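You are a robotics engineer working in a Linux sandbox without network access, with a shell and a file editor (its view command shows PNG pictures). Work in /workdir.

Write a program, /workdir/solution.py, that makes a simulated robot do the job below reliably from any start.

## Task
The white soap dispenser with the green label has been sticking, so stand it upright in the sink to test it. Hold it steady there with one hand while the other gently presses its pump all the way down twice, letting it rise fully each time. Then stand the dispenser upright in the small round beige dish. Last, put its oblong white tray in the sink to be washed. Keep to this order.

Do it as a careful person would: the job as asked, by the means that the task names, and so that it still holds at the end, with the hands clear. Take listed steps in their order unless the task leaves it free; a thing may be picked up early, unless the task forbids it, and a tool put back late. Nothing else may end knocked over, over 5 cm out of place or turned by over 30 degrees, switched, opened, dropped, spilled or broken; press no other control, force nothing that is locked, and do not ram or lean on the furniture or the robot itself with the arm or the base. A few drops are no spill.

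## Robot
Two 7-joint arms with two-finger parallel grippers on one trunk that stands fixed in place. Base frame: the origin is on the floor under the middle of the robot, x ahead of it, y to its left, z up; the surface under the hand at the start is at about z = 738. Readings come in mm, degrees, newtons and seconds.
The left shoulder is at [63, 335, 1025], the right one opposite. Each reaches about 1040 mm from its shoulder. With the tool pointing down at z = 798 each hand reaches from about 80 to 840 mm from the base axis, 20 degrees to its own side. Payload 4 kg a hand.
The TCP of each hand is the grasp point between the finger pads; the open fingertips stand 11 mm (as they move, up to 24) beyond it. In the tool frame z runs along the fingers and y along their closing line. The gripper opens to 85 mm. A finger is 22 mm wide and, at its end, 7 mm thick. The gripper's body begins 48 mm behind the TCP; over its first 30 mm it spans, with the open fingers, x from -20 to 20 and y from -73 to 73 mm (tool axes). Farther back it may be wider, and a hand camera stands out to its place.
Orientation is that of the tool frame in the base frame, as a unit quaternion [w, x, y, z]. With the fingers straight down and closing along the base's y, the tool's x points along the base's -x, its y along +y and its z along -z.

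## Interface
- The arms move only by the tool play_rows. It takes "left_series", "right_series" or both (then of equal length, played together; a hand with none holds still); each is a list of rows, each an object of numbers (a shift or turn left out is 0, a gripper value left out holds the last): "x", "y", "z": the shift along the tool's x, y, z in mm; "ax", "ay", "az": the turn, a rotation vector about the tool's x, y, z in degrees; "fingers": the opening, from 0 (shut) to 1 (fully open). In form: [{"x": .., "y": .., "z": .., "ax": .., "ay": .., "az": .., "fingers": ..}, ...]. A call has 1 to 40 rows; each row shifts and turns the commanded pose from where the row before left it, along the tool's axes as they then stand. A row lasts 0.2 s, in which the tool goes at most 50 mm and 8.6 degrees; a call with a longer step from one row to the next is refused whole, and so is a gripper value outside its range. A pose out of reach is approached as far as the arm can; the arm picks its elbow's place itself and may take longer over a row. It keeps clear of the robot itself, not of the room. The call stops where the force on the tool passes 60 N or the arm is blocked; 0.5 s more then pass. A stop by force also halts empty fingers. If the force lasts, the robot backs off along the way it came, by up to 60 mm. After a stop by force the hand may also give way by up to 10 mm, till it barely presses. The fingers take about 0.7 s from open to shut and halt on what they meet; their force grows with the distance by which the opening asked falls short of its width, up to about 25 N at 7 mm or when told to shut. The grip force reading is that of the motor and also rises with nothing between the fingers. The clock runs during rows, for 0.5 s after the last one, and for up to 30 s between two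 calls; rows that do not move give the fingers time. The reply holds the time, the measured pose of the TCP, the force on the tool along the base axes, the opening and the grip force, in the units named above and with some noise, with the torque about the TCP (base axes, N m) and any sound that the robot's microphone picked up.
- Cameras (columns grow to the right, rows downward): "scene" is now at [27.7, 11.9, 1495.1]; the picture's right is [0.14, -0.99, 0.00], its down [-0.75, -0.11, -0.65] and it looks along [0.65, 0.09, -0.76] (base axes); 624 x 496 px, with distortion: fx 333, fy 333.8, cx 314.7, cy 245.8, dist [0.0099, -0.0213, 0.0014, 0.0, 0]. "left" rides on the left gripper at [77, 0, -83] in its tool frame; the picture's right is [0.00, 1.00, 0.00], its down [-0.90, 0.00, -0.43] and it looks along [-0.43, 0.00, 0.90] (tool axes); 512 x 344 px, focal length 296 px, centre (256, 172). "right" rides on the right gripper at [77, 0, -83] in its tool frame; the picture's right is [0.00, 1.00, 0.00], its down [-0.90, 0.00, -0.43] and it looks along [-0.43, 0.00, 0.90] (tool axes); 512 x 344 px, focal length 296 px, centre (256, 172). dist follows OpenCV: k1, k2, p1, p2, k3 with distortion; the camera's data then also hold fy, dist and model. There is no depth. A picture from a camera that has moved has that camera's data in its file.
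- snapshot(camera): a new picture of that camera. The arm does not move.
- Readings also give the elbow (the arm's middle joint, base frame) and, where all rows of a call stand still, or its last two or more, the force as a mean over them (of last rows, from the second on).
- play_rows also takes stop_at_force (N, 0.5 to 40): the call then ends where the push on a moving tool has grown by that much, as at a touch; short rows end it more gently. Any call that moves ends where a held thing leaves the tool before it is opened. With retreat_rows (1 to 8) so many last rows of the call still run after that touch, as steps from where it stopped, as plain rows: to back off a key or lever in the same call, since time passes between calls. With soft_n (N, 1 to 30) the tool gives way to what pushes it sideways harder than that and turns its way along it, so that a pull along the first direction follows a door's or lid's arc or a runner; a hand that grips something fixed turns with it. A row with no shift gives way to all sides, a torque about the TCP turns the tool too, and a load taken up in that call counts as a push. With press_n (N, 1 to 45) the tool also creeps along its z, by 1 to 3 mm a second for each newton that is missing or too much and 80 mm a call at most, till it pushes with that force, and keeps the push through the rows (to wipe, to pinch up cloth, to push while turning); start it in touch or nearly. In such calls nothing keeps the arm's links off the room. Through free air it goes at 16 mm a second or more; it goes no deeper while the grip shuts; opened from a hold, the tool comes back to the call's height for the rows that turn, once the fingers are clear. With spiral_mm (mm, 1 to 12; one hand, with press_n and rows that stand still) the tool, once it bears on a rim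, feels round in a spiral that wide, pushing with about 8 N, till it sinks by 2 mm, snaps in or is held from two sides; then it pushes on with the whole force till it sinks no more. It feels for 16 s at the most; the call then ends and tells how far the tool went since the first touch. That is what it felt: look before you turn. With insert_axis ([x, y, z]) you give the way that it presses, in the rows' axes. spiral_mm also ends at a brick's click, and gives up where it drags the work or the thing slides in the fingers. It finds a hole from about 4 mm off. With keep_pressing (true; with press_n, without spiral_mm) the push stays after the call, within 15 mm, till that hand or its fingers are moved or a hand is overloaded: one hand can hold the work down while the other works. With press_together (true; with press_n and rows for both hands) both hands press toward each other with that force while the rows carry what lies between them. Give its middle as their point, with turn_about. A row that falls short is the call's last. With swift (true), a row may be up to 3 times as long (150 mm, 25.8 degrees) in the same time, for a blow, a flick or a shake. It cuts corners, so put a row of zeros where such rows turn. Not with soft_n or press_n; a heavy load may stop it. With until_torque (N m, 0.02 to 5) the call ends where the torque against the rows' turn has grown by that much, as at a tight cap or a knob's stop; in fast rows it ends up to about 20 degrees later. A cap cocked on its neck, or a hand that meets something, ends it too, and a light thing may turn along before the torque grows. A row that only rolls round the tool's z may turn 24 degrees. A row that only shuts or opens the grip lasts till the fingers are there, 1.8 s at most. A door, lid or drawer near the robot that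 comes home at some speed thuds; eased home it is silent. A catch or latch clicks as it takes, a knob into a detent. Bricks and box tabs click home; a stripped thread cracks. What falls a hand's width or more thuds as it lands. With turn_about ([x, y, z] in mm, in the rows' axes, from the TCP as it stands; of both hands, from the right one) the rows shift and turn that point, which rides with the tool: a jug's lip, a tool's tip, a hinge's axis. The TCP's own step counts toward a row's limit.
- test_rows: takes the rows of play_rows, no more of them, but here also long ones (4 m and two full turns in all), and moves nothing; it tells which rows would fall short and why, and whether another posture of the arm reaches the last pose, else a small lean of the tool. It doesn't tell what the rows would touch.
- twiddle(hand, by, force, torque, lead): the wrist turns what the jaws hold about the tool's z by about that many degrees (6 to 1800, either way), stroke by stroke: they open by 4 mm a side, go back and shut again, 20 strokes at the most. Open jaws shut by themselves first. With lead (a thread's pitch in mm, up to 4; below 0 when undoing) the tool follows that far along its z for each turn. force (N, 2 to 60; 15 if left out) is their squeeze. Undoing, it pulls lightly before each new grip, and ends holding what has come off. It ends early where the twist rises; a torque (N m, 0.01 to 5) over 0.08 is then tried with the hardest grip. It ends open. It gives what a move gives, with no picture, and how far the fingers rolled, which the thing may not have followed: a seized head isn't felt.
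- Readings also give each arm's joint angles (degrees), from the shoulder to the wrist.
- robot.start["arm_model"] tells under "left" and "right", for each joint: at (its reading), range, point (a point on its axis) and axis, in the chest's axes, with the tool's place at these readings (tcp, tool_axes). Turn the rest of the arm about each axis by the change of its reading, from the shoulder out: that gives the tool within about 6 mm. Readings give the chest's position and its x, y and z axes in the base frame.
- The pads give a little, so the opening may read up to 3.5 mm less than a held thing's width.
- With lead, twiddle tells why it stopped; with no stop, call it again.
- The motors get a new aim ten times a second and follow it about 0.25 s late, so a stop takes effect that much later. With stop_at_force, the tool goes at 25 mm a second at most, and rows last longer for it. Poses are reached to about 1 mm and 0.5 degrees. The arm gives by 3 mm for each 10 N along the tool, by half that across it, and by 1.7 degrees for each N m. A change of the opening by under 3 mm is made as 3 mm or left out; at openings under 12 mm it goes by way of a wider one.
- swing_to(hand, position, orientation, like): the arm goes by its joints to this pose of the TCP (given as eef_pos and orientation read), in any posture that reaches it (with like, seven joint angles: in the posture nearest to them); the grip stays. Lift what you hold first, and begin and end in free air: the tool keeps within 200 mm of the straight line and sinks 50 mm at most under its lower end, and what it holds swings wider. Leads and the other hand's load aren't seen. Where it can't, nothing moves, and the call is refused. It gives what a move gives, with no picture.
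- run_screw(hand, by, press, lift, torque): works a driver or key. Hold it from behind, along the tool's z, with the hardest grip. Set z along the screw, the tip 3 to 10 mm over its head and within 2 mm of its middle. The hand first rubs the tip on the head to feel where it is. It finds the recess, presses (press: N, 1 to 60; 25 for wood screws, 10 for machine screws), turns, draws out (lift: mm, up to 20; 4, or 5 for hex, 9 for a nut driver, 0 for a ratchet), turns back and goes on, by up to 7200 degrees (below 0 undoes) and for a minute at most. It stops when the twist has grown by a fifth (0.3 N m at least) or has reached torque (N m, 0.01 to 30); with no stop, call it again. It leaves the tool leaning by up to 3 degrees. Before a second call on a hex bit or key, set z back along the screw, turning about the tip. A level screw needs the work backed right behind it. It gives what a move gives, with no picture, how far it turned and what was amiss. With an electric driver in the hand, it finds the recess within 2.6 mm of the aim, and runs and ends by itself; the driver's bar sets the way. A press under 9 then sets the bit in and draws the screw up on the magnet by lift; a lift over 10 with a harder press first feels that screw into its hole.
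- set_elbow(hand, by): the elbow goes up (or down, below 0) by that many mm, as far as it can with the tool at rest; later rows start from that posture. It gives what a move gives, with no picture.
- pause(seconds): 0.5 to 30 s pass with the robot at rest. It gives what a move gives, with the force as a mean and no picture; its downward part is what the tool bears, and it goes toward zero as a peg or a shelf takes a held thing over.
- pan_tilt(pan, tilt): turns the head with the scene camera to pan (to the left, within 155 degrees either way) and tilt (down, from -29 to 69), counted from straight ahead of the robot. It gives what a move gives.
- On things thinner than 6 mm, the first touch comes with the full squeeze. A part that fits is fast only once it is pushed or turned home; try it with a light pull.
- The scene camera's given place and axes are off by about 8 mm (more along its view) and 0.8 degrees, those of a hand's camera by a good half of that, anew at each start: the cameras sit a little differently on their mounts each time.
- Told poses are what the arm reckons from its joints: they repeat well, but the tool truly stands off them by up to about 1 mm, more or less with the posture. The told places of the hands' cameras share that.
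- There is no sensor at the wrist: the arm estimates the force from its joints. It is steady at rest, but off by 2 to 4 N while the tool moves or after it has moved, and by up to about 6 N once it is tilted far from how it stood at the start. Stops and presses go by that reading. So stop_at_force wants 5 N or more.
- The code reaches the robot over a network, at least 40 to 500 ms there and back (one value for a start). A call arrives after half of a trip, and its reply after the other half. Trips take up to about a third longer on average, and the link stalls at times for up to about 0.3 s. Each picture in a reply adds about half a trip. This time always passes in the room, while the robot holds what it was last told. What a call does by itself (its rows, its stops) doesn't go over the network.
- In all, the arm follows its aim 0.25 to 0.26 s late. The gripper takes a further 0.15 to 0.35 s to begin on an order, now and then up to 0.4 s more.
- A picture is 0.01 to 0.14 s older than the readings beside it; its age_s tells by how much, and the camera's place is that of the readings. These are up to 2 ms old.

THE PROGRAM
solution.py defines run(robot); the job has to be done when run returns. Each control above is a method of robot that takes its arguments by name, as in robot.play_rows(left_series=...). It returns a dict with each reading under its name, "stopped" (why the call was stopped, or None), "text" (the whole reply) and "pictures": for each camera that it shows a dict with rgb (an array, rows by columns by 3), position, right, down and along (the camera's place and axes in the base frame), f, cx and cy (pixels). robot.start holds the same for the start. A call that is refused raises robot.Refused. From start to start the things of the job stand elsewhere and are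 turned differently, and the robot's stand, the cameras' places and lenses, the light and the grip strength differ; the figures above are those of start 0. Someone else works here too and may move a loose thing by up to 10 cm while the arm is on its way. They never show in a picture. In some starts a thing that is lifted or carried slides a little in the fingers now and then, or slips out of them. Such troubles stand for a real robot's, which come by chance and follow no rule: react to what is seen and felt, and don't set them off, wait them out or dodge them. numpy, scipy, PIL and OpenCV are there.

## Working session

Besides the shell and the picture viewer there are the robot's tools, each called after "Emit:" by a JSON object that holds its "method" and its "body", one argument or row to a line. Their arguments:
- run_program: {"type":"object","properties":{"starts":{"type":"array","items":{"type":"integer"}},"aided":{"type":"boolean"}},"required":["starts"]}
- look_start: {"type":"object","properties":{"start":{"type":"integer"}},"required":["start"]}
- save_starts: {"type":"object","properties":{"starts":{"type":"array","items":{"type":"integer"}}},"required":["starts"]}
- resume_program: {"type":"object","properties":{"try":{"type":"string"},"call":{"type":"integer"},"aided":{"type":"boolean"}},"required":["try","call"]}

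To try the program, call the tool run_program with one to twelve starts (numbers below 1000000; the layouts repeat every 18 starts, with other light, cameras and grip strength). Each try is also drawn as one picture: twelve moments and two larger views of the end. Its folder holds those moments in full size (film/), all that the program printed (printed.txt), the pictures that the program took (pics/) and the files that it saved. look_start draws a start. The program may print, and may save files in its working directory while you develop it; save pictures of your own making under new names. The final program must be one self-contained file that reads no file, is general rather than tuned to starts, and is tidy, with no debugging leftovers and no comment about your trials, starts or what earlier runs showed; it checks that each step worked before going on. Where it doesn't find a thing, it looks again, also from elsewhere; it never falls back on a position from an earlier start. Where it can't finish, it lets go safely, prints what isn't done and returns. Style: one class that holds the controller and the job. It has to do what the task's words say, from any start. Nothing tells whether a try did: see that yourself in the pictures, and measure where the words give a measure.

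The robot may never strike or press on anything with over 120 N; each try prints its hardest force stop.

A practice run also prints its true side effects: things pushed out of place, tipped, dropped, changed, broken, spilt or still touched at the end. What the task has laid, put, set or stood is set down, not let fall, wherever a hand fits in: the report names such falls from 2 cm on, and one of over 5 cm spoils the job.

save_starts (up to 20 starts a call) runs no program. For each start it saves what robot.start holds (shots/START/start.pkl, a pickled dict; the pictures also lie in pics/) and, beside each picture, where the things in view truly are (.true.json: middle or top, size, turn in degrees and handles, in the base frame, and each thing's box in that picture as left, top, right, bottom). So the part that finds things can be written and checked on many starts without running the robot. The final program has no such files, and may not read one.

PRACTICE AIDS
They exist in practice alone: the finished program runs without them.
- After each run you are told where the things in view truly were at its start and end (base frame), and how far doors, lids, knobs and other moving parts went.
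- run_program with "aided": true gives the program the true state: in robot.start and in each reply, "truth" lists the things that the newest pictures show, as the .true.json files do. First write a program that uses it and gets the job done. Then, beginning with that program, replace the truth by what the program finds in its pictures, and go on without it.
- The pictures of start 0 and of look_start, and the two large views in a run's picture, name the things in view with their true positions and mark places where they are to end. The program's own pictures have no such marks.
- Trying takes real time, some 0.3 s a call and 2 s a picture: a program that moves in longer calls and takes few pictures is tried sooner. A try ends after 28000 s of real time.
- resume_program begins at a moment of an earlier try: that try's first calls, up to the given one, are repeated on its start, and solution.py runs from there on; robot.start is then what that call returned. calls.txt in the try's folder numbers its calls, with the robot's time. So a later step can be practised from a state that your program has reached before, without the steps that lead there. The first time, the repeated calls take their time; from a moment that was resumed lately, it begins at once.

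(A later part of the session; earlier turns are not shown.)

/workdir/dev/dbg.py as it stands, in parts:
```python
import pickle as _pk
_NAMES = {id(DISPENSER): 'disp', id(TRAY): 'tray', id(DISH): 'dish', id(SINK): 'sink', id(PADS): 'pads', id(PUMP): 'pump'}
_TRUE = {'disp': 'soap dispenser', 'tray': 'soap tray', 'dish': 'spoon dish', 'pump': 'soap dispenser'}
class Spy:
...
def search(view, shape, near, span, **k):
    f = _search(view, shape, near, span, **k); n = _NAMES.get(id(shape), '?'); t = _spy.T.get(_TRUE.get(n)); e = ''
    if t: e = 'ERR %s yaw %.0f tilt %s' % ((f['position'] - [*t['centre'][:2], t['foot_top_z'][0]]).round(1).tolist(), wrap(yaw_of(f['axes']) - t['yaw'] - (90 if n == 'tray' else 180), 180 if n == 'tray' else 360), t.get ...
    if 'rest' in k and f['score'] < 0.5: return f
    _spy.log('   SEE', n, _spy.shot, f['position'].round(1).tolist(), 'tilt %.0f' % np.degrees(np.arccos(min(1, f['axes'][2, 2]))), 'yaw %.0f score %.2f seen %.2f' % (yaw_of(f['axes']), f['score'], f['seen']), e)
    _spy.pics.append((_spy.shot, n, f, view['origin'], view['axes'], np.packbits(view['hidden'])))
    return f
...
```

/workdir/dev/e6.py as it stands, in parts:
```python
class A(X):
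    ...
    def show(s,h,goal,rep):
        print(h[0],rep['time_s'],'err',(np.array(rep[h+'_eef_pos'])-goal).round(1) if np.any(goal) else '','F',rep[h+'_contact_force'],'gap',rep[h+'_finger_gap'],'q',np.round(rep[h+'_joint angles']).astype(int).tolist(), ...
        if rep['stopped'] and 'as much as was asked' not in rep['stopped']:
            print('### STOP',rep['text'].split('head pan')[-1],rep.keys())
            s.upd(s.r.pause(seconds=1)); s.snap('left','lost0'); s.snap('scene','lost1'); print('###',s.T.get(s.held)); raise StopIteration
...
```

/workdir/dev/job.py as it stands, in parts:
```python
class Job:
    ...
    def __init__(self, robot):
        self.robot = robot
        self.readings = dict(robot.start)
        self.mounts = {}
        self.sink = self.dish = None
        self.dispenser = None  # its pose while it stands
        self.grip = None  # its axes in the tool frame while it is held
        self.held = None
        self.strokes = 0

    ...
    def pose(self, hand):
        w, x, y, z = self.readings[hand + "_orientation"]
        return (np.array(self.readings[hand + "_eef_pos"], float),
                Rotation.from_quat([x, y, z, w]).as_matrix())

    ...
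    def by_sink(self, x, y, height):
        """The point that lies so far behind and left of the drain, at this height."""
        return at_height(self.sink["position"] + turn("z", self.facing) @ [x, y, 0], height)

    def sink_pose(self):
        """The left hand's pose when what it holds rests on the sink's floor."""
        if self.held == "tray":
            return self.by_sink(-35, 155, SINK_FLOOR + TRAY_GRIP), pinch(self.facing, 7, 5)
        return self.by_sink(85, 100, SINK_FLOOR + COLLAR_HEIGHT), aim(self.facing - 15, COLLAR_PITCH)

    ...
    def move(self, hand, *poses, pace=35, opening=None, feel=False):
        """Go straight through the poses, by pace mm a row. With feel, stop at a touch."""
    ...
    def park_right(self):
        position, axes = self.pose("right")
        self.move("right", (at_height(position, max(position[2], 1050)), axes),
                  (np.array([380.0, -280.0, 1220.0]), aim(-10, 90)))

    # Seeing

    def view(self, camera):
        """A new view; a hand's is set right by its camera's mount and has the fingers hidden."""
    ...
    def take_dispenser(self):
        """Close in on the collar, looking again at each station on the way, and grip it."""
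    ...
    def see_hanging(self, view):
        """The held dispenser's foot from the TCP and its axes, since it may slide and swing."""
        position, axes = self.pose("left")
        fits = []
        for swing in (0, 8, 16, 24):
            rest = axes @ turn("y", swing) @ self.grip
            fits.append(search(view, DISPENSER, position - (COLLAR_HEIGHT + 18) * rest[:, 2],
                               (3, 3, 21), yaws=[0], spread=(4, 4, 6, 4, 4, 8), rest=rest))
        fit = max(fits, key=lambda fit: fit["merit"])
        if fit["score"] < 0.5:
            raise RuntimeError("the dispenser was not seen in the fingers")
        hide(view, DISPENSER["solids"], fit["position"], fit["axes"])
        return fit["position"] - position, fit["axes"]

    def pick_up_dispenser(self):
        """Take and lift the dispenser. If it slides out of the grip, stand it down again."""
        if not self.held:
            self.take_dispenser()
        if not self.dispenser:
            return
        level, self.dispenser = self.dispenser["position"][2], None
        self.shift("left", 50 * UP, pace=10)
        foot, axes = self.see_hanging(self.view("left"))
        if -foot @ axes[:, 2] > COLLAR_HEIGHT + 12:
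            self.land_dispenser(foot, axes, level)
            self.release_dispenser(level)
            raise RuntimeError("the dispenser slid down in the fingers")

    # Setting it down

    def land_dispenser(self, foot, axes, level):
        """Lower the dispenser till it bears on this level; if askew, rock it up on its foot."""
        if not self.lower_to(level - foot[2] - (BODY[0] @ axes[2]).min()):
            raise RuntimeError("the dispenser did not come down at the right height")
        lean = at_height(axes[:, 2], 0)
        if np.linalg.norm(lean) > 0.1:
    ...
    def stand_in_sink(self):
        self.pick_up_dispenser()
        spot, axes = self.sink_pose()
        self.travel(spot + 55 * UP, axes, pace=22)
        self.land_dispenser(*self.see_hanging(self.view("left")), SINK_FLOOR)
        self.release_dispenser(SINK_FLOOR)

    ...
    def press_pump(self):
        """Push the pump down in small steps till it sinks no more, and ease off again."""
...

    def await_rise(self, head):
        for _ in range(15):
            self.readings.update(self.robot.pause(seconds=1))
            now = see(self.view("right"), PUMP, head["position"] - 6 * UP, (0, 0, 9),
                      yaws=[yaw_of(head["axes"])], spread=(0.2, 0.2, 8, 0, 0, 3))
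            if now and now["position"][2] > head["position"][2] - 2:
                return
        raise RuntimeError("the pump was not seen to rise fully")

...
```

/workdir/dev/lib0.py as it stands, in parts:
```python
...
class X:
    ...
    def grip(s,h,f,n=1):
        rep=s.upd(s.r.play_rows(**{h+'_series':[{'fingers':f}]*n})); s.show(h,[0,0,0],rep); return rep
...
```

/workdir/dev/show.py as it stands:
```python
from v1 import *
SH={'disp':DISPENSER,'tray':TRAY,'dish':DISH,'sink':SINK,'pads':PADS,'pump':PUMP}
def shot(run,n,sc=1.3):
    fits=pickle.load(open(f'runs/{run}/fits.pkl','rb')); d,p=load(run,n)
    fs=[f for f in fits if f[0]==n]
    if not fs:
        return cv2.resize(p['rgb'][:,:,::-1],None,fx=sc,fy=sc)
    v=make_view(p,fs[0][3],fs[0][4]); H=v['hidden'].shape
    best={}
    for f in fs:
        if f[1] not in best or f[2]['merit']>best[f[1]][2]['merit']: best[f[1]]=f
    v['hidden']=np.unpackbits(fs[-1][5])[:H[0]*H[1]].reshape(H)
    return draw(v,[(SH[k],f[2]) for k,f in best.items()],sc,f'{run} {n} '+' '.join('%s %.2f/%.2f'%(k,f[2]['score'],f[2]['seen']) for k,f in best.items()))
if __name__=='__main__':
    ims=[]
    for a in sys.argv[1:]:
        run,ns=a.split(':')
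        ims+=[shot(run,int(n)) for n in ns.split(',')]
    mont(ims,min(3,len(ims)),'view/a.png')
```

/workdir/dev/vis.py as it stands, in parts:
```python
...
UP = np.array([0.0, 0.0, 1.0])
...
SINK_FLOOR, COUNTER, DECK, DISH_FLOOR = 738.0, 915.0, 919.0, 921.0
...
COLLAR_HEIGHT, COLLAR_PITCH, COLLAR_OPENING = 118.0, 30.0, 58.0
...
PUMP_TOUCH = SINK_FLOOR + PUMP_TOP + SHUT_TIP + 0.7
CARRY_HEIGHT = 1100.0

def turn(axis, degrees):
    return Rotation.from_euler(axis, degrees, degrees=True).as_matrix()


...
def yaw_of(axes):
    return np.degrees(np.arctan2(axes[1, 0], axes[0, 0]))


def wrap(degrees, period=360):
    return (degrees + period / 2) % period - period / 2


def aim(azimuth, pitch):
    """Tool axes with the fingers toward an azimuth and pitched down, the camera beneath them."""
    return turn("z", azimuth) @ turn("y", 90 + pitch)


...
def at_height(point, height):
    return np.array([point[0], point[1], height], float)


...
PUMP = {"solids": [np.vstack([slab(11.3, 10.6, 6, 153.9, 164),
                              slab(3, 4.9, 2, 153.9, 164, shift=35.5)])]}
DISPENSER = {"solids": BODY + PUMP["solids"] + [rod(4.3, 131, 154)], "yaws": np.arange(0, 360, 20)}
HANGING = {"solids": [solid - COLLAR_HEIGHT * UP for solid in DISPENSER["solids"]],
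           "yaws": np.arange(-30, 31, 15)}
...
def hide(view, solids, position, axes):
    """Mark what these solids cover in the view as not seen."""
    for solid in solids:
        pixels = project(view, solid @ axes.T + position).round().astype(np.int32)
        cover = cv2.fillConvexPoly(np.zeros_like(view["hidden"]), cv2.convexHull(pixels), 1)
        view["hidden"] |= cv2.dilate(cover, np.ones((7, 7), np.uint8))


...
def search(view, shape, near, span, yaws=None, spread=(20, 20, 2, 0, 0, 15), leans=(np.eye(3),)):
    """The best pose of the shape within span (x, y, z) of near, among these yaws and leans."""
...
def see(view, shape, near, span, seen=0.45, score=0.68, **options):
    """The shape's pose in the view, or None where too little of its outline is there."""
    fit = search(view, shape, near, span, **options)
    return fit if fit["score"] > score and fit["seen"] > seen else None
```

```bash
cd /workdir; python3 - <<'E'
s=open('dev/job.py').read()
def rep(a,b):
    global s
    assert s.count(a)==1,a
    s=s.replace(a,b)
rep('''        position, axes = self.pose("right")
        self.move("right", (at_height(position, max(position[2], 1050)), axes),
                  (np.array([380.0, -280.0, 1220.0]), aim(-10, 90)))
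''','''        position, axes = self.pose("right")
        if position[2] < 1090:
            self.move("right", (at_height(position, max(position[2], OVER_PUMP)), axes),
                      (self.by_sink(10, 20, 1100), axes), pace=20)
        self.move("right", (np.array([380.0, -280.0, 1220.0]), aim(-10, 90)))
''')
rep('''        fits = []
        for swing in (0, 8, 16, 24):
            rest = axes @ turn("y", swing) @ self.grip
            fits.append(search(view, DISPENSER, position - (COLLAR_HEIGHT + 18) * rest[:, 2],
                               (3, 3, 21), yaws=[0], spread=(4, 4, 6, 4, 4, 8), rest=rest))
        fit = max(fits, key=lambda fit: fit["merit"])
        if fit["score"] < 0.5:
            raise RuntimeError("the dispenser was not seen in the fingers")
        hide(view, DISPENSER["solids"], fit["position"], fit["axes"])
        return fit["position"] - position, fit["axes"]
''','''        ahead = np.cross(axes[:, 1], UP)
        leans = [Rotation.from_rotvec(roll * ahead, degrees=True).as_matrix()
                 @ axes @ turn("y", swing) @ self.grip
                 for swing in (0, 8, 16, 24) for roll in range(-12, 13, 4)]
        fit = see(view, HANGING, position - 12 * axes @ self.grip[:, 2], (3, 3, 18), seen=0.2,
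                  score=0.6, spread=(4, 4, 6, 6, 6, 10), leans=leans)
        if not fit:
            raise RuntimeError("the dispenser was not seen in the fingers")
        hide(view, HANGING["solids"], fit["position"], fit["axes"])
        return fit["position"] - COLLAR_HEIGHT * fit["axes"][:, 2] - position, fit["axes"]
''')
rep('''        if not self.held:
            self.take_dispenser()
        foot = at_height(self.pose("left")[0], SINK_FLOOR)
        over, axes = at_height(foot, PUMP_TOUCH + 35), aim(-60, 90)
        try:
            self.move("right", (self.by_sink(10, 20, 1100), axes), (over + 40 * UP, axes), opening=0)
            self.move("right", (over, axes), pace=15)
            head = see(self.view("right"), PUMP, foot, (9, 9, 0), spread=(5, 5, 0.3, 0, 0, 8),
                       yaws=yaw_of(self.dispenser["axes"]) + np.arange(-12, 13, 6))
            if not head:
                raise RuntimeError("the pump's head was not seen")
            while self.strokes < 2:
                self.press_pump()
                self.strokes += 1
                self.move("right", (over, axes), pace=8)
                self.await_rise(head)
        finally:
            self.park_right()
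''','''        """Hold the dispenser by its collar with the left hand while the right works the pump."""
        if not self.held:
            self.take_dispenser()
        if not self.dispenser or np.linalg.norm(self.pose("left")[0] - self.sink_pose()[0]) > 30:
            self.stand_in_sink()
            self.take_dispenser()
        over, axes = at_height(self.pose("left")[0], OVER_PUMP), aim(-60, 90)
        try:
            self.move("right", (self.by_sink(10, 20, 1100), axes), opening=0)
            self.move("right", (over, axes), pace=15)
            if self.strokes == 0:
                self.find_pump()
            else:
                self.await_rise()
            while self.strokes < 2:
                self.press_pump()
                self.strokes += 1
                self.move("right", (over, axes), pace=8)
                self.await_rise()
        finally:
            self.park_right()

    def find_pump(self):
        foot = at_height(self.pose("left")[0], SINK_FLOOR)
        self.pump = see(self.view("right"), PUMP, foot, (9, 9, 0), spread=(5, 5, 0.3, 0, 0, 8),
                        yaws=yaw_of(self.dispenser["axes"]) + np.arange(-24, 25, 6))
        if not self.pump:
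            raise RuntimeError("the pump's head was not seen")
''')
rep('''    def await_rise(self, head):
        for _ in range(15):
            self.readings.update(self.robot.pause(seconds=1))
            now = see(self.view("right"), PUMP, head["position"] - 6 * UP, (0, 0, 9),
                      yaws=[yaw_of(head["axes"])], spread=(0.2, 0.2, 8, 0, 0, 3))
            if now and now["position"][2] > head["position"][2] - 2:
''','''    def await_rise(self):
        top = self.pump["position"]
        for _ in range(15):
            self.readings.update(self.robot.pause(seconds=1))
            now = see(self.view("right"), PUMP, top - 6 * UP, (0, 0, 9),
                      yaws=[yaw_of(self.pump["axes"])], spread=(0.2, 0.2, 8, 0, 0, 3))
            if now and now["position"][2] > top[2] - 2:
''')
rep("self.sink = self.dish = None","self.sink = self.dish = self.pump = None")
open('dev/job.py','w').write(s)
s=open('dev/vis.py').read()
rep("CARRY_HEIGHT = 1100.0","OVER_PUMP, CARRY_HEIGHT = PUMP_TOUCH + 35, 1100.0")
open('dev/vis.py','w').write(s)
s=open('dev/dbg.py').read()
rep("id(PUMP): 'pump'}","id(PUMP): 'pump', id(HANGING): 'hang'}")
rep("'pump': 'soap dispenser'}","'pump': 'soap dispenser', 'hang': 'soap dispenser'}")
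rep("""    if 'rest' in k and f['score'] < 0.5: return f
""","""    if t and n == 'hang': e = 'ERR %s yaw %.0f tilt %s slid %.0f' % ((f['position'] - 50 * f['axes'][:, 2] - t['centre']).round(1).tolist(), wrap(yaw_of(f['axes']) - t['yaw'] - 180), t.get('tilt'), (_spy.last['left_eef_pos'] - f['position']) @ f['axes'][:, 2])
""")
open('dev/dbg.py','w').write(s)
s=open('dev/show.py').read()
rep("'pump':PUMP}","'pump':PUMP,'hang':HANGING}")
open('dev/show.py','w').write(s)
E
grep -n "rest" dev/vis.py dev/job.py; cat dev/summ.py; grep -h "####" runs/01[125]*/log.txt | sort | uniq -c | sort -rn; cat dev/vis.py dev/job.py dev/dbg.py > solution.py; python3 -c "import solution"
```

```text
dev/job.py:73:        """The left hand's pose when what it holds rests on the sink's floor."""
dev/job.py:395:        """Look past the held dispenser for the dish, till the nearest look finds it in place."""
import sys,re,glob,numpy as np
from collections import defaultdict
np.set_printoptions(precision=1,suppress=True,linewidth=220)
for run in sorted(sum([glob.glob(f'runs/{r}_start*') for r in sys.argv[1:]],[])):
    L=open(run+'/log.txt').read().split('\n'); S=defaultdict(dict); Q=[]; press=[]; cur=[]; notes=[]
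    for l in L:
        m=re.match(r'\s+SEE (\w+) (\d+) (\[.*?\]) tilt (\d+) yaw (-?\d+) score ([\d.]+) seen ([\d.]+) ?(?:ERR (\[.*?\]))?',l)
        if m:
            k,n=m[1],int(m[2]); sc,se=float(m[6]),float(m[7])
            if k=='disp' and se<0.5: k='held'
            if n not in S[k] or sc>S[k][n][0]: S[k][n]=(sc,se,eval(m[8]) if m[8] else None,eval(m[3]))
        m=re.match(r'(\d+) (\w+) (\w) (\d+) ([\d.]+) (\[.*?\]) F (\[.*?\]) gap ([\d.]+) q (\[.*?\])(.*)',l)
        if m:
            if m[3]=='l': Q.append(eval(m[9]))
            if m[3]=='r' and m[4]=='2' and eval(m[6])[2]<935: cur.append((eval(m[6])[2],eval(m[7])[2]))
            elif cur: press.append(cur); cur=[]
            if 'HEARD' in l: notes.append(m[1]+l[l.index('HEARD')+5:])
        if l.startswith('#####') and 'done.' not in l: notes.append(l[6:][-45:])
    print(run[5:],'sink',list(S['sink'].values())[0][3],'|',' '.join('%s %.2f'%(k,min(v[0] for v in S[k].values())) for k in S),'| maxerr',' '.join('%s %.0f'%(k,max(np.abs(v[2]).max() for v in list(S[k].values())[1:] if v[2])) for k in ('disp','held','dish','tray') if any(v[2] for v in list(S[k].values())[1:])))
    Q=np.array(Q); print('    q',Q.min(0).tolist(),Q.max(0).tolist(),'press',[(len(c),c[-1][0],round(max(f for _,f in c))) for c in press],notes)
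     16 ##### The job is done.
      7 ##### Trying to press the pump twice: the right hand fell short of its goal.
      6 ##### Trying to stand the dispenser in the sink: the dispenser was not seen in the fingers.
      6 ##### Trying to stand the dispenser in the dish: the dish has moved.
      5 ##### Trying to stand the dispenser in the dish: the dispenser was not seen in the fingers.
      3 ##### Trying to stand the dispenser in the dish: the dispenser slid down in the fingers.
      2 ##### Trying to take the right hand clear: the right hand fell short of its goal.
      2 ##### Not done: stand the dispenser in the dish; put the tray in the sink.
      1 ##### Trying to stand the dispenser in the sink: the dispenser slipped out of the fingers.
      1 ##### Trying to stand the dispenser in the dish: the dispenser did not come down at the right height.
      1 ##### Trying to put the tray in the sink: the tray is no longer where it was seen.
      1 ##### Not done: stand the dispenser in the sink; press the pump twice; stand the dispenser in the dish; put the tray in the sink.
      1 ##### Not done: press the pump twice; stand the dispenser in the dish; put the tray in the sink.
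```

```bash
cd /workdir; ls runs/015_start12 | grep -v "^s[0-9]"; ls runs/015_start12/film
```

```text
calls.txt
film
film.png
fits.pkl
log.txt
pics
printed.txt
solution.py
00_0s.png
01_8s.png
02_24s.png
03_35s.png
04_48s.png
05_64s.png
06_75s.png
07_90s.png
08_104s.png
09_122s.png
10_144s.png
11_158s.png
```

```bash
cd /workdir; python3 - <<'E'
s=open('dev/job.py').read()
def rep(a,b):
    global s
    assert s.count(a)==1,a
    s=s.replace(a,b)
rep('''            if self.strokes == 0:
                self.find_pump()
            else:
                self.await_rise()
''','''            if self.pump:
                self.await_rise()
            else:
                self.find_pump()
''')
rep('''            self.stand_in_sink()
            self.take_dispenser()
''','''            self.pump = None
            self.stand_in_sink()
            self.take_dispenser()
''')
open('dev/job.py','w').write(s)
s=open('dev/summ.py').read()
rep("            if k=='disp' and se<0.5: k='held'\n","            if k=='hang': k='held'\n")
open('dev/summ.py','w').write(s)
E
cat dev/vis.py dev/job.py dev/dbg.py > solution.py; python3 -c "import solution"
```

```text
(no output)
```

Emit:
{"method": "run_program", "body": {
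  "starts": [9,13,14,5],
  "aided": true
}}

```text
start 9: the program ran to its end; ended at 193 s after 101 calls; force stops 0; side effects: none; picture: runs/016_start9/film.png
truly, at the start (base frame, mm): soap dispenser middle [800.0, 75.0, 991.0], turned -90.0 degrees; kitchen sink top [562.0, -160.0, 738.0], turned 0.0 degrees; soap dispenser pump middle [800.0, 85.0, 1081.0], slid to -0.0 (shut 0.0, open 13.0); spoon dish middle [380.0, 500.0, 929.0], turned -147.0 degrees; soap tray middle [800.0, 30.0, 928.0], turned 0.0 degrees; faucet spout middle [733.0, -289.0, 1228.0], turned to 60.0 degrees (shut 0.0, open 60.0)
truly, at the end (base frame, mm): soap dispenser middle [380.0, 502.0, 990.0], turned -6.0 degrees; kitchen sink top [562.0, -160.0, 738.0], turned 0.0 degrees; soap dispenser pump middle [370.0, 503.0, 1079.0], slid to -0.0 (shut 0.0, open 13.0); spoon dish middle [380.0, 500.0, 929.0], turned -147.0 degrees; soap tray middle [587.0, 2.0, 747.0], turned -1.0 degrees; faucet spout middle [733.0, -289.0, 1228.0], turned to 60.0 degrees (shut 0.0, open 60.0); dish brush middle [745.0, 376.0, 1039.0], turned -135.0 degrees; faucet lever middle [790.0, -283.0, 998.0], turned to 0.0 degrees (shut 0.0, open 45.0); left tip-out tray middle [297.0, 88.0, 747.0], turned to -0.0 degrees (shut 0.0, open 40.0); bottle brush middle [801.0, 364.0, 1037.0], turned 41.0 degrees; stoneware crock middle [775.0, 390.0, 986.0], turned 0.0 degrees
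truly, parts that move: soap dispenser pump slides from 0 (shut) to 13 (open) mm: -0 at the start, -0 to 13 on the way, -0 at the end; faucet spout turns from 0 (shut) to 60 (open) degrees: 60 at the start, 60 to 60 on the way, 60 at the end; faucet lever turns from 0 (shut) to 45 (open) degrees: 0 at the start, 0 to 0 on the way, 0 at the end; sink window left crank turns from 0 (shut) to 720 (open) degrees: 0 at the start, 0 to 0 on the way, 0 at the end; left tip-out tray turns from 0 (shut) to 40 (open) degrees: -0 at the start, -0 to -0 on the way, -0 at the end; right tip-out tray turns from 0 (shut) to 40 (open) degrees: -0 at the start, -0 to -0 on the way, -0 at the end
101 The job is done.

start 13: the program ran to its end; ended at 196 s after 121 calls; force stops 0; side effects: none; picture: runs/016_start13/film.png
truly, at the start (base frame, mm): soap dispenser middle [800.0, 75.0, 991.0], turned -90.0 degrees; kitchen sink top [562.0, -160.0, 738.0], turned 0.0 degrees; soap dispenser pump middle [800.0, 85.0, 1081.0], slid to -0.0 (shut 0.0, open 13.0); spoon dish middle [478.0, 508.0, 929.0], turned -47.0 degrees; soap tray middle [800.0, 30.0, 928.0], turned 0.0 degrees; faucet spout middle [733.0, -289.0, 1228.0], turned to 60.0 degrees (shut 0.0, open 60.0)
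truly, at the end (base frame, mm): soap dispenser middle [480.0, 510.0, 990.0], turned -21.0 degrees; kitchen sink top [562.0, -160.0, 738.0], turned 0.0 degrees; soap dispenser pump middle [470.0, 513.0, 1079.0], slid to -0.0 (shut 0.0, open 13.0); spoon dish middle [478.0, 508.0, 929.0], turned -47.0 degrees; soap tray middle [567.0, -31.0, 747.0], turned -1.0 degrees; faucet spout middle [733.0, -289.0, 1228.0], turned to 60.0 degrees (shut 0.0, open 60.0); sink stopper middle [800.0, 205.0, 933.0], turned 0.0 degrees; faucet lever middle [790.0, -283.0, 998.0], turned to 0.0 degrees (shut 0.0, open 45.0); left tip-out tray middle [297.0, 88.0, 747.0], turned to -0.0 degrees (shut 0.0, open 40.0); dish brush middle [745.0, 376.0, 1039.0], turned -135.0 degrees
truly, parts that move: soap dispenser pump slides from 0 (shut) to 13 (open) mm: -0 at the start, -0 to 13 on the way, -0 at the end; faucet spout turns from 0 (shut) to 60 (open) degrees: 60 at the start, 60 to 60 on the way, 60 at the end; faucet lever turns from 0 (shut) to 45 (open) degrees: 0 at the start, 0 to 0 on the way, 0 at the end; sink window left crank turns from 0 (shut) to 720 (open) degrees: 0 at the start, 0 to 0 on the way, 0 at the end; left tip-out tray turns from 0 (shut) to 40 (open) degrees: -0 at the start, -0 to -0 on the way, -0 at the end; right tip-out tray turns from 0 (shut) to 40 (open) degrees: -0 at the start, -0 to -0 on the way, -0 at the end; drinking water lever turns from 0 (shut) to 60 (open) degrees: 0 at the start, 0 to 0 on the way, 0 at the end
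84 Trying to stand the dispenser in the dish: the dispenser slid down in the fingers.
121 The job is done.

start 14: the program ran to its end; ended at 207 s after 122 calls; force stops 0; side effects: none; picture: runs/016_start14/film.png
truly, at the start (base frame, mm): soap dispenser middle [800.0, 75.0, 991.0], turned -90.0 degrees; kitchen sink top [562.0, -160.0, 738.0], turned 0.0 degrees; soap dispenser pump middle [800.0, 85.0, 1081.0], slid to -0.0 (shut 0.0, open 13.0); spoon dish middle [496.0, 535.0, 929.0], turned -101.0 degrees; soap tray middle [800.0, 30.0, 928.0], turned 0.0 degrees; faucet spout middle [733.0, -289.0, 1228.0], turned to 60.0 degrees (shut 0.0, open 60.0)
truly, at the end (base frame, mm): soap dispenser middle [497.0, 535.0, 990.0], turned -32.0 degrees; kitchen sink top [562.0, -160.0, 738.0], turned 0.0 degrees; soap dispenser pump middle [489.0, 541.0, 1079.0], slid to -0.0 (shut 0.0, open 13.0); spoon dish middle [496.0, 535.0, 929.0], turned -101.0 degrees; soap tray middle [565.0, 6.0, 747.0], turned 0.0 degrees; sink stopper middle [800.0, 205.0, 933.0], turned 0.0 degrees; faucet spout middle [733.0, -289.0, 1228.0], turned to 60.0 degrees (shut 0.0, open 60.0); dish brush middle [745.0, 376.0, 1039.0], turned -135.0 degrees; left tip-out tray middle [297.0, 88.0, 747.0], turned to -0.0 degrees (shut 0.0, open 40.0); faucet lever middle [790.0, -283.0, 998.0], turned to 0.0 degrees (shut 0.0, open 45.0); bottle brush middle [801.0, 364.0, 1037.0], turned 41.0 degrees; stoneware crock middle [775.0, 390.0, 986.0], turned 0.0 degrees
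truly, parts that move: soap dispenser pump slides from 0 (shut) to 13 (open) mm: -0 at the start, -0 to 13 on the way, -0 at the end; faucet spout turns from 0 (shut) to 60 (open) degrees: 60 at the start, 60 to 60 on the way, 60 at the end; faucet lever turns from 0 (shut) to 45 (open) degrees: 0 at the start, 0 to 0 on the way, 0 at the end; sink window left crank turns from 0 (shut) to 720 (open) degrees: 0 at the start, 0 to 0 on the way, 0 at the end; left tip-out tray turns from 0 (shut) to 40 (open) degrees: -0 at the start, -0 to -0 on the way, -0 at the end; right tip-out tray turns from 0 (shut) to 40 (open) degrees: -0 at the start, -0 to -0 on the way, -0 at the end
22 Trying to stand the dispenser in the sink: the dispenser slid down in the fingers.
103 Trying to put the tray in the sink: the tray is no longer where it was seen.
122 The job is done.

start 5: the program ran to its end; ended at 181 s after 104 calls; force stops 0; side effects: none; picture: runs/016_start5/film.png
truly, at the start (base frame, mm): soap dispenser middle [800.0, 75.0, 991.0], turned -90.0 degrees; kitchen sink top [562.0, -160.0, 738.0], turned 0.0 degrees; soap dispenser pump middle [800.0, 85.0, 1081.0], slid to -0.0 (shut 0.0, open 13.0); spoon dish middle [400.0, 428.0, 929.0], turned -171.0 degrees; soap tray middle [800.0, 30.0, 928.0], turned 0.0 degrees; faucet spout middle [733.0, -289.0, 1228.0], turned to 60.0 degrees (shut 0.0, open 60.0)
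truly, at the end (base frame, mm): soap dispenser middle [401.0, 430.0, 990.0], turned -6.0 degrees; kitchen sink top [562.0, -160.0, 738.0], turned 0.0 degrees; soap dispenser pump middle [391.0, 431.0, 1079.0], slid to -0.0 (shut 0.0, open 13.0); spoon dish middle [400.0, 428.0, 929.0], turned -171.0 degrees; soap tray middle [581.0, 2.0, 747.0], turned 0.0 degrees; faucet spout middle [733.0, -289.0, 1228.0], turned to 60.0 degrees (shut 0.0, open 60.0); dish brush middle [745.0, 376.0, 1039.0], turned -135.0 degrees; faucet lever middle [790.0, -283.0, 998.0], turned to 0.0 degrees (shut 0.0, open 45.0); left tip-out tray middle [297.0, 88.0, 747.0], turned to -0.0 degrees (shut 0.0, open 40.0); bottle brush middle [801.0, 364.0, 1037.0], turned 41.0 degrees; stoneware crock middle [775.0, 390.0, 986.0], turned 0.0 degrees
truly, parts that move: soap dispenser pump slides from 0 (shut) to 13 (open) mm: -0 at the start, -0 to 13 on the way, -0 at the end; faucet spout turns from 0 (shut) to 60 (open) degrees: 60 at the start, 60 to 60 on the way, 60 at the end; faucet lever turns from 0 (shut) to 45 (open) degrees: 0 at the start, 0 to 0 on the way, 0 at the end; sink window left crank turns from 0 (shut) to 720 (open) degrees: 0 at the start, 0 to 0 on the way, 0 at the end; left tip-out tray turns from 0 (shut) to 40 (open) degrees: -0 at the start, -0 to -0 on the way, -0 at the end; right tip-out tray turns from 0 (shut) to 40 (open) degrees: -0 at the start, -0 to -0 on the way, -0 at the end
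104 The job is done.
```

```bash
cd /workdir; python3 dev/summ.py 016 | cut -c1-260; sed -n '/^76 /,/^121 /p' runs/016_start13/log.txt | cut -c1-170
```

```text
016_start13 sink [559.2, -185.0, 749.7] | pads 0.93 sink 0.73 dish 0.93 disp 0.81 held 0.81 pump 0.87 tray 0.92 | maxerr disp 2 held 2 dish 1 tray 1
    q [30, 3, -5, 38, -47, 17, -114] [66, 58, 67, 122, 134, 104, 113] press [(17, 913.1, 40), (16, 913.2, 38)] ['dish: the dispenser slid down in the fingers.']
016_start14 sink [557.8, -145.9, 732.6] | pads 0.91 sink 0.74 dish 0.91 disp 0.80 held 0.83 pump 0.76 tray 0.90 | maxerr disp 2 held 1 dish 2 tray 2
    q [34, 4, 5, 39, -66, -34, -102] [89, 75, 87, 120, 68, 103, 118] press [(13, 913.9, 27), (12, 914.3, 25)] ['sink: the dispenser slid down in the fingers.', 'ink: the tray is no longer where it was seen.']
016_start5 sink [574.9, -152.7, 735.2] | pads 0.92 sink 0.74 dish 0.85 disp 0.83 held 0.88 pump 0.84 tray 0.96 | maxerr disp 2 held 2 dish 2 tray 1
    q [32, 5, -3, 40, -50, 16, -110] [64, 58, 67, 123, 140, 102, 117] press [(14, 913.0, 26), (14, 913.1, 28)] []
016_start9 sink [577.9, -146.7, 737.3] | pads 0.91 sink 0.77 dish 0.82 disp 0.77 held 0.84 pump 0.83 tray 0.93 | maxerr disp 1 held 2 dish 1 tray 4
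    q [31, 0, -5, 40, -48, 15, -109] [63, 57, 65, 127, 142, 102, 119] press [(12, 913.6, 24), (13, 913.6, 25)] []
76 play r 8 109.8 [380.2, -279.8, 1220.4] F [-0.1, -0.5, 0.0] gap 0.0 q [15, 3, 7, 72, -1, 106, 162]  
77 play l 6 111.6 [644.2, -88.0, 907.4] F [0.4, -0.7, -4.9] gap 30.4 q [48, 45, 3, 101, 127, 32, 30]  
78 snap left
   SEE hang 78 [646.0, -88.3, 890.1] tilt 1 yaw 75 score 0.84 seen 0.41 ERR [-0.4, 0.1, 1.1] yaw -2 tilt 1 slid 17
79 play l 15 116.3 [645.8, -87.9, 875.5] F [-2.0, -1.0, -3.4] gap 30.4 q [48, 49, 2, 101, 132, 36, 24]  15 (left hand): the force on the tool changed by as muc 
80 play l 1 117.5 [645.7, -88.0, 875.2] F [-2.2, -0.7, -3.8] gap 42.4 q [48, 49, 2, 101, 132, 36, 24]  
81 play l 3 118.8 [645.1, -88.0, 857.9] F [-1.4, -0.4, -1.1] gap 42.4 q [47, 51, 1, 101, 134, 38, 22]  
82 play l 1 120.0 [645.0, -88.0, 857.7] F [-1.6, -0.5, -0.9] gap 58.4 q [47, 51, 1, 101, 134, 38, 22]  
83 play l 5 121.7 [608.3, -77.4, 880.3] F [-1.6, -1.2, -1.9] gap 58.4 q [49, 46, 0, 108, 132, 40, 22]  
84 snap left
   SEE disp 84 [645.9, -85.9, 739.9] tilt 0 yaw 76 score 0.86 seen 0.72 ERR [0.9, 0.1, 1.9] yaw 2 tilt 0
##### Trying to stand the dispenser in the dish: the dispenser slid down in the fingers.
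85 play l 1 123.4 [608.4, -75.2, 879.6] F [-2.5, -1.4, -2.1] gap 58.4 q [49, 46, 0, 108, 132, 40, 22]  
86 snap left
   SEE disp 86 [645.5, -85.9, 739.9] tilt 0 yaw 74 score 0.84 seen 0.73 ERR [0.5, 0.1, 1.9] yaw 0 tilt 0
87 play l 5 125.8 [645.7, -85.1, 857.2] F [-2.3, -2.5, -1.8] gap 58.4 q [46, 51, 0, 101, 134, 37, 23]  
88 play l 1 127.2 [646.0, -85.0, 857.8] F [-2.8, -2.6, -2.0] gap 30.4 q [46, 51, 0, 101, 134, 37, 23]  
89 play l 6 129.2 [645.6, -85.6, 907.1] F [-0.4, -1.1, -5.5] gap 30.4 q [48, 45, 3, 101, 128, 32, 30]  
90 snap left
   SEE hang 90 [646.3, -85.6, 907.2] tilt 2 yaw 78 score 0.85 seen 0.34 ERR [-0.5, 0.3, 1.2] yaw 4 tilt 1 slid -0
91 play l 31 137.1 [491.6, 339.3, 1100.2] F [-1.6, -1.4, -4.7] gap 30.4 q [41, 5, 14, 108, 48, 64, 83]  
92 snap left
   SEE hang 92 [492.4, 339.1, 1100.4] tilt 16 yaw 141 score 0.88 seen 0.34 ERR [-0.3, 0.1, 1.4] yaw 2 tilt 15 slid -0
   SEE dish 92 [478.2, 507.9, 915.4] tilt 0 yaw 0 score 0.94 seen 0.65 ERR [0.2, -0.1, 0.4] yaw -133 tilt 0
93 play l 9 140.7 [478.6, 508.1, 1100.5] F [-1.1, -0.4, -5.3] gap 30.4 q [37, 12, 29, 115, 65, 62, 64]  
94 snap left
   SEE hang 94 [479.6, 508.2, 1100.7] tilt 2 yaw 158 score 0.90 seen 0.34 ERR [0.4, -0.1, 0.8] yaw -3 tilt 1 slid -0
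95 play l 1 142.5 [478.0, 510.5, 1100.5] F [-0.8, -0.1, -5.4] gap 30.4 q [36, 11, 29, 116, 65, 61, 64]  
96 play l 24 147.6 [478.4, 510.7, 1040.4] F [-0.7, -1.7, -1.2] gap 30.4 q [35, 18, 29, 122, 70, 54, 52]  22 (left hand): the force on the tool changed by as muc 
97 snap left
   SEE hang 97 [479.0, 511.6, 1040.7] tilt 2 yaw 159 score 0.87 seen 0.34 ERR [0.1, 0.2, 0.7] yaw -1 tilt 1 slid -0
   SEE dish 97 [479.1, 509.2, 914.4] tilt 0 yaw 0 score 0.95 seen 0.10 ERR [1.1, 1.2, -0.6] yaw -133 tilt 0
98 play l 1 150.2 [478.5, 510.6, 1040.4] F [-0.6, -2.0, -0.9] gap 41.6 q [35, 18, 29, 122, 70, 54, 52]  
99 play l 1 151.1 [477.3, 510.8, 1038.7] F [-1.4, -2.0, -1.4] gap 41.6 q [35, 18, 29, 122, 70, 54, 52]  
100 play l 1 152.5 [477.6, 510.7, 1038.8] F [-1.9, -2.4, -1.4] gap 57.6 q [35, 18, 29, 122, 70, 54, 51]  
101 play l 5 154.2 [465.0, 473.8, 1061.2] F [-0.6, -0.5, -2.2] gap 57.6 q [40, 15, 26, 120, 65, 62, 54]  
102 snap left
   SEE disp 102 [479.9, 510.0, 922.5] tilt 0 yaw 160 score 0.91 seen 0.74 ERR [-0.1, -0.0, 1.5] yaw 1 tilt 0
103 play l 8 157.4 [443.7, 406.3, 1140.6] F [0.9, -0.5, -2.2] gap 57.6 q [40, 3, 23, 99, 40, 79, 84]  
104 snap left
   SEE disp 104 [479.7, 510.2, 922.6] tilt 0 yaw 159 score 0.95 seen 1.00 ERR [-0.3, 0.2, 1.6] yaw 0 tilt 0
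   SEE dish 104 [478.1, 508.0, 914.8] tilt 0 yaw 0 score 0.93 seen 0.72 ERR [0.1, 0.0, -0.2] yaw -133 tilt 0
105 play l 34 165.6 [523.3, 76.9, 1079.4] F [-1.6, -2.7, -0.1] gap 57.6 q [52, 35, 53, 63, -32, 95, -86]  
106 play l 5 167.4 [646.4, 12.5, 1079.8] F [2.0, 1.2, -1.5] gap 70.7 q [66, 48, 67, 55, -24, 73, -110]  
107 snap left
   SEE tray 107 [800.7, 29.5, 918.5] tilt 0 yaw 90 score 0.96 seen 0.96 ERR [0.7, -0.5, -0.5] yaw 0 tilt 0
108 play l 5 171.2 [724.5, 40.3, 1030.3] F [-1.9, -0.2, -1.8] gap 70.7 q [42, 51, 51, 44, -39, 76, -98]  
109 snap left
   SEE tray 109 [799.8, 30.3, 919.5] tilt 0 yaw 90 score 0.97 seen 0.73 ERR [-0.2, 0.3, 0.5] yaw 0 tilt 0
110 play l 3 173.1 [741.9, 35.1, 980.0] F [-1.6, -0.4, -2.5] gap 70.7 q [41, 54, 49, 46, -41, 71, -96]  
111 snap left
   SEE tray 111 [800.1, 29.6, 919.3] tilt 0 yaw 90 score 0.92 seen 0.63 ERR [0.1, -0.4, 0.3] yaw 0 tilt 0
112 play l 3 175.4 [745.3, 33.3, 969.3] F [-2.1, -1.4, -1.9] gap 18.4 q [41, 55, 49, 46, -41, 70, -96]  
113 play l 9 178.1 [754.1, 30.5, 947.6] F [-1.3, 0.5, 0.6] gap 18.4 q [40, 58, 48, 45, -41, 69, -97]  9 (left hand): the force on the tool changed by as much 
114 play l 1 179.6 [753.9, 30.5, 948.5] F [-1.4, 0.0, 1.4] gap 4.0 q [40, 58, 48, 45, -41, 69, -97]  
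115 play l 5 181.3 [754.1, 32.2, 987.5] F [0.1, -1.0, -3.1] gap 4.0 q [38, 56, 49, 39, -40, 75, -99]  
116 play l 22 186.3 [526.3, -30.3, 806.3] F [0.9, -1.6, -3.2] gap 4.0 q [61, 52, 43, 86, -44, 51, -94]  
117 play l 16 190.1 [526.0, -30.8, 768.8] F [0.0, 0.0, -0.8] gap 4.0 q [60, 55, 40, 87, -47, 46, -92]  16 (left hand): the force on the tool changed by as muc 
118 play l 1 191.5 [525.9, -30.3, 768.8] F [0.8, -0.3, -0.2] gap 17.9 q [60, 55, 40, 87, -47, 46, -92]  
119 play l 6 193.6 [516.6, -23.0, 847.5] F [-2.4, -0.2, -2.5] gap 17.9 q [63, 47, 45, 86, -41, 54, -96]  
120 play l 6 195.4 [541.4, -14.4, 1050.4] F [-0.1, -2.2, -0.7] gap 70.1 q [58, 51, 54, 38, -24, 104, -114]  
121 snap left
```

View /workdir/runs/016_start13/film.png

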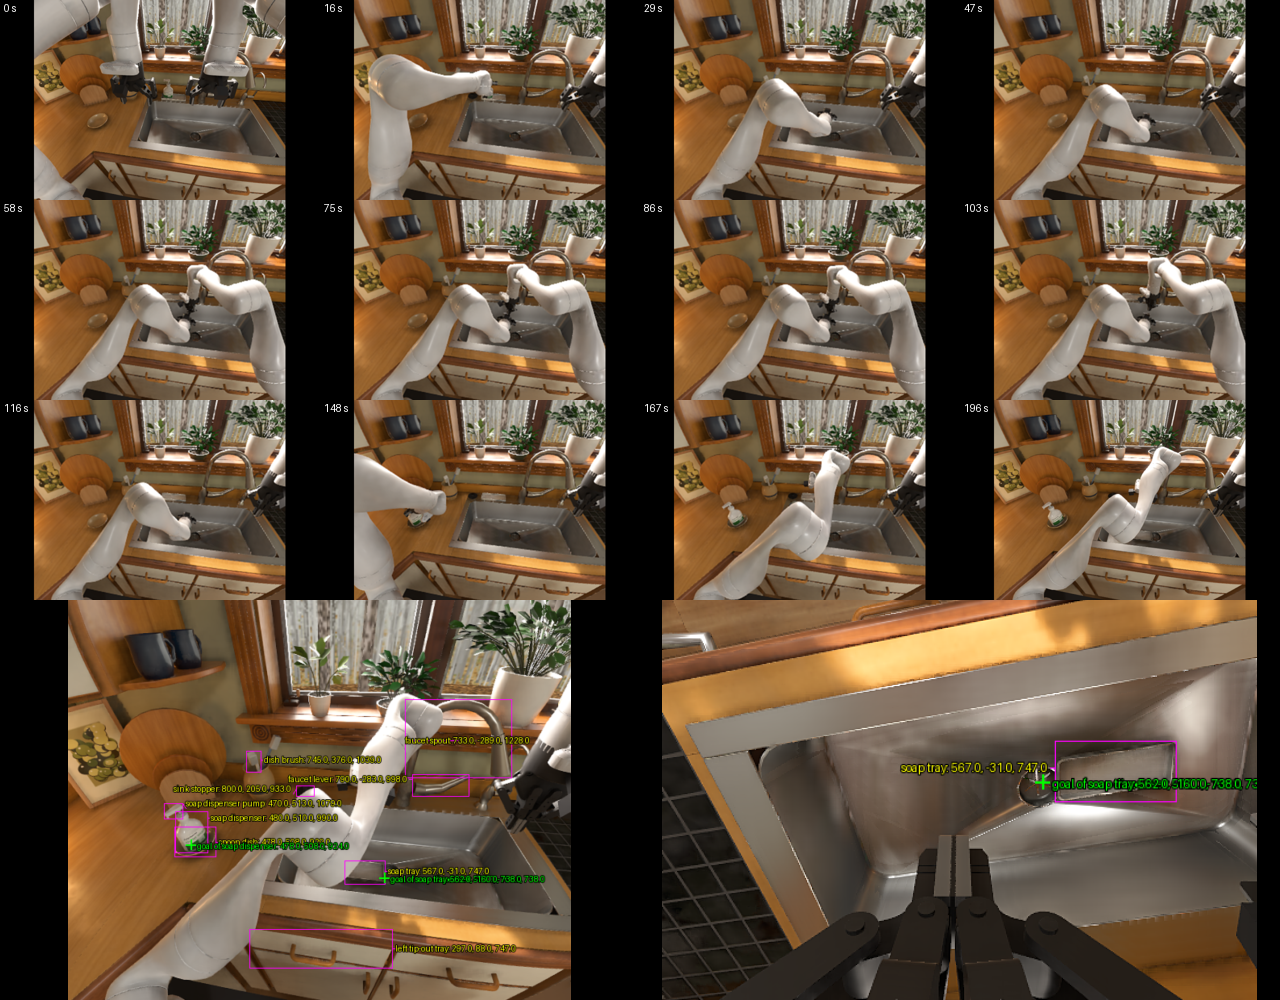

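```bash
cd /workdir; grep "play r 2 " runs/016_start14/log.txt | cut -c1-85; grep "SEE pump" runs/016_start14/log.txt;  sed -n '/^14 /,/^28 /p' runs/016_start14/log.txt | cut -c1-170
```

```text
45 play r 2 76.1 [644.5, -48.5, 926.6] F [0.0, 1.4, 2.5] gap 0.0 q [29, 53, 8, 45, -6
46 play r 2 77.2 [644.5, -48.5, 924.7] F [-1.3, 1.1, 4.8] gap 0.0 q [29, 53, 8, 45, -
47 play r 2 78.3 [644.2, -48.4, 922.8] F [-1.2, 0.3, 7.9] gap 0.0 q [29, 53, 8, 45, -
48 play r 2 79.5 [644.5, -48.6, 920.9] F [-2.3, -0.6, 10.4] gap 0.0 q [29, 53, 8, 46,
49 play r 2 80.6 [644.4, -48.6, 919.1] F [-2.8, -0.7, 13.3] gap 0.0 q [29, 53, 8, 46,
50 play r 2 81.8 [644.5, -48.4, 917.9] F [-3.0, -0.3, 15.9] gap 0.0 q [28, 53, 8, 46,
51 play r 2 82.9 [644.4, -48.3, 917.0] F [-2.6, -0.2, 16.7] gap 0.0 q [28, 53, 8, 47,
52 play r 2 84.0 [644.7, -48.6, 916.3] F [-3.9, -1.3, 17.6] gap 0.0 q [28, 53, 8, 46,
53 play r 2 85.1 [644.6, -48.2, 915.3] F [-4.0, -2.3, 18.3] gap 0.0 q [28, 53, 8, 47,
54 play r 2 86.3 [644.4, -48.5, 914.3] F [-3.3, -1.3, 19.9] gap 0.0 q [28, 53, 8, 47,
55 play r 2 87.4 [644.6, -48.5, 913.9] F [-3.5, -1.5, 21.6] gap 0.0 q [28, 53, 8, 47,
56 play r 2 88.7 [644.7, -48.4, 913.9] F [-4.3, -1.9, 24.4] gap 0.0 q [28, 53, 8, 47,
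57 play r 2 89.8 [644.8, -48.4, 913.9] F [-5.1, -2.4, 26.9] gap 0.0 q [28, 53, 8, 47,
63 play r 2 99.2 [643.2, -47.9, 926.7] F [-1.0, 1.0, 2.7] gap 0.0 q [29, 53, 9, 45, -
64 play r 2 100.4 [643.0, -47.8, 924.8] F [0.0, 0.5, 4.9] gap 0.0 q [29, 53, 8, 45, -
65 play r 2 101.5 [643.1, -47.6, 922.7] F [-1.3, 0.6, 7.4] gap 0.0 q [29, 53, 8, 46, 
66 play r 2 102.6 [643.2, -47.8, 921.0] F [-2.5, -0.6, 11.0] gap 0.0 q [29, 53, 8, 46
67 play r 2 103.8 [643.1, -47.7, 919.1] F [-3.3, -0.2, 13.4] gap 0.0 q [29, 53, 8, 46
68 play r 2 104.9 [643.3, -47.8, 917.9] F [-4.0, -1.0, 15.1] gap 0.0 q [29, 53, 8, 46
69 play r 2 106.0 [643.2, -47.7, 917.1] F [-4.0, -1.7, 16.6] gap 0.0 q [29, 53, 8, 46
70 play r 2 107.1 [643.2, -47.7, 916.1] F [-4.9, -1.9, 18.2] gap 0.0 q [29, 53, 8, 47
71 play r 2 108.2 [643.2, -47.8, 915.1] F [-5.4, -1.9, 19.3] gap 0.0 q [29, 53, 8, 47
72 play r 2 109.4 [643.5, -47.6, 914.4] F [-5.6, -2.5, 20.3] gap 0.0 q [29, 53, 8, 47
73 play r 2 110.5 [643.6, -47.6, 914.3] F [-6.1, -2.7, 21.9] gap 0.0 q [29, 53, 8, 47
74 play r 2 111.6 [643.7, -47.6, 914.3] F [-6.9, -3.2, 24.7] gap 0.0 q [29, 53, 8, 47
   SEE pump 43 [642.0, -48.0, 738.0] tilt 0 yaw 62 score 0.76 seen 0.84 ERR [-1.0, 0.0, 0.0] yaw -1 tilt 0
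   SEE pump 61 [642.0, -48.0, 737.6] tilt 0 yaw 63 score 0.78 seen 0.81 ERR [-1.0, 0.0, -0.4] yaw -0 tilt 0
   SEE pump 78 [642.0, -48.0, 738.2] tilt 0 yaw 63 score 0.81 seen 0.80 ERR [-1.0, 0.0, 0.2] yaw -0 tilt 0
14 play l 1 20.9 [799.9, 75.9, 1041.7] F [1.6, 0.7, 1.6] gap 30.4 q [41, 40, 23, 82, 62, 13, 94]  
15 play l 6 22.8 [799.9, 76.5, 1090.9] F [0.5, 0.7, -2.4] gap 30.0 q [34, 36, 11, 77, 56, 21, 107]  
16 snap left
   SEE hang 16 [797.8, 76.5, 1072.9] tilt 2 yaw 78 score 0.88 seen 0.37 ERR [-0.3, 0.1, 1.0] yaw 2 tilt 2 slid 18
17 play l 14 27.6 [799.6, 75.3, 1061.4] F [0.5, 0.4, 1.1] gap 30.0 q [39, 38, 19, 80, 59, 16, 100]  14 (left hand): the force on the tool changed by as muc 
18 play l 1 28.9 [799.8, 76.0, 1060.0] F [1.0, -0.3, -1.6] gap 42.0 q [39, 38, 19, 80, 59, 16, 100]  
19 play l 3 30.3 [799.0, 74.6, 1043.9] F [1.4, 1.0, 1.2] gap 42.0 q [42, 40, 23, 82, 61, 13, 96]  
20 play l 1 31.7 [799.1, 75.7, 1042.7] F [1.0, 0.6, -0.1] gap 58.0 q [42, 40, 23, 82, 61, 13, 96]  
21 play l 5 33.4 [761.0, 75.5, 1064.7] F [1.0, 0.4, 0.4] gap 58.0 q [46, 34, 26, 88, 63, 14, 93]  
22 snap left
   SEE disp 22 [796.2, 84.3, 924.1] tilt 0 yaw 82 score 0.87 seen 0.68 ERR [1.2, 0.3, 1.1] yaw 4 tilt 0
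##### Trying to stand the dispenser in the sink: the dispenser slid down in the fingers.
23 play l 1 35.4 [757.0, 84.3, 1064.6] F [1.3, 1.1, 1.0] gap 58.0 q [47, 34, 28, 90, 64, 12, 92]  
24 snap left
   SEE disp 24 [796.2, 84.2, 924.2] tilt 0 yaw 79 score 0.85 seen 0.74 ERR [1.2, 0.2, 1.2] yaw 1 tilt 0
25 play l 5 38.3 [796.6, 85.1, 1041.2] F [0.5, 0.2, 0.5] gap 58.0 q [42, 39, 24, 84, 63, 11, 94]  
26 play l 1 40.1 [796.3, 84.6, 1041.5] F [0.1, 0.2, 0.4] gap 30.0 q [42, 39, 24, 84, 63, 12, 94]  
27 play l 6 42.1 [796.4, 84.5, 1091.3] F [0.7, -0.1, -2.0] gap 30.0 q [34, 35, 12, 79, 57, 20, 107]  
28 snap left
```

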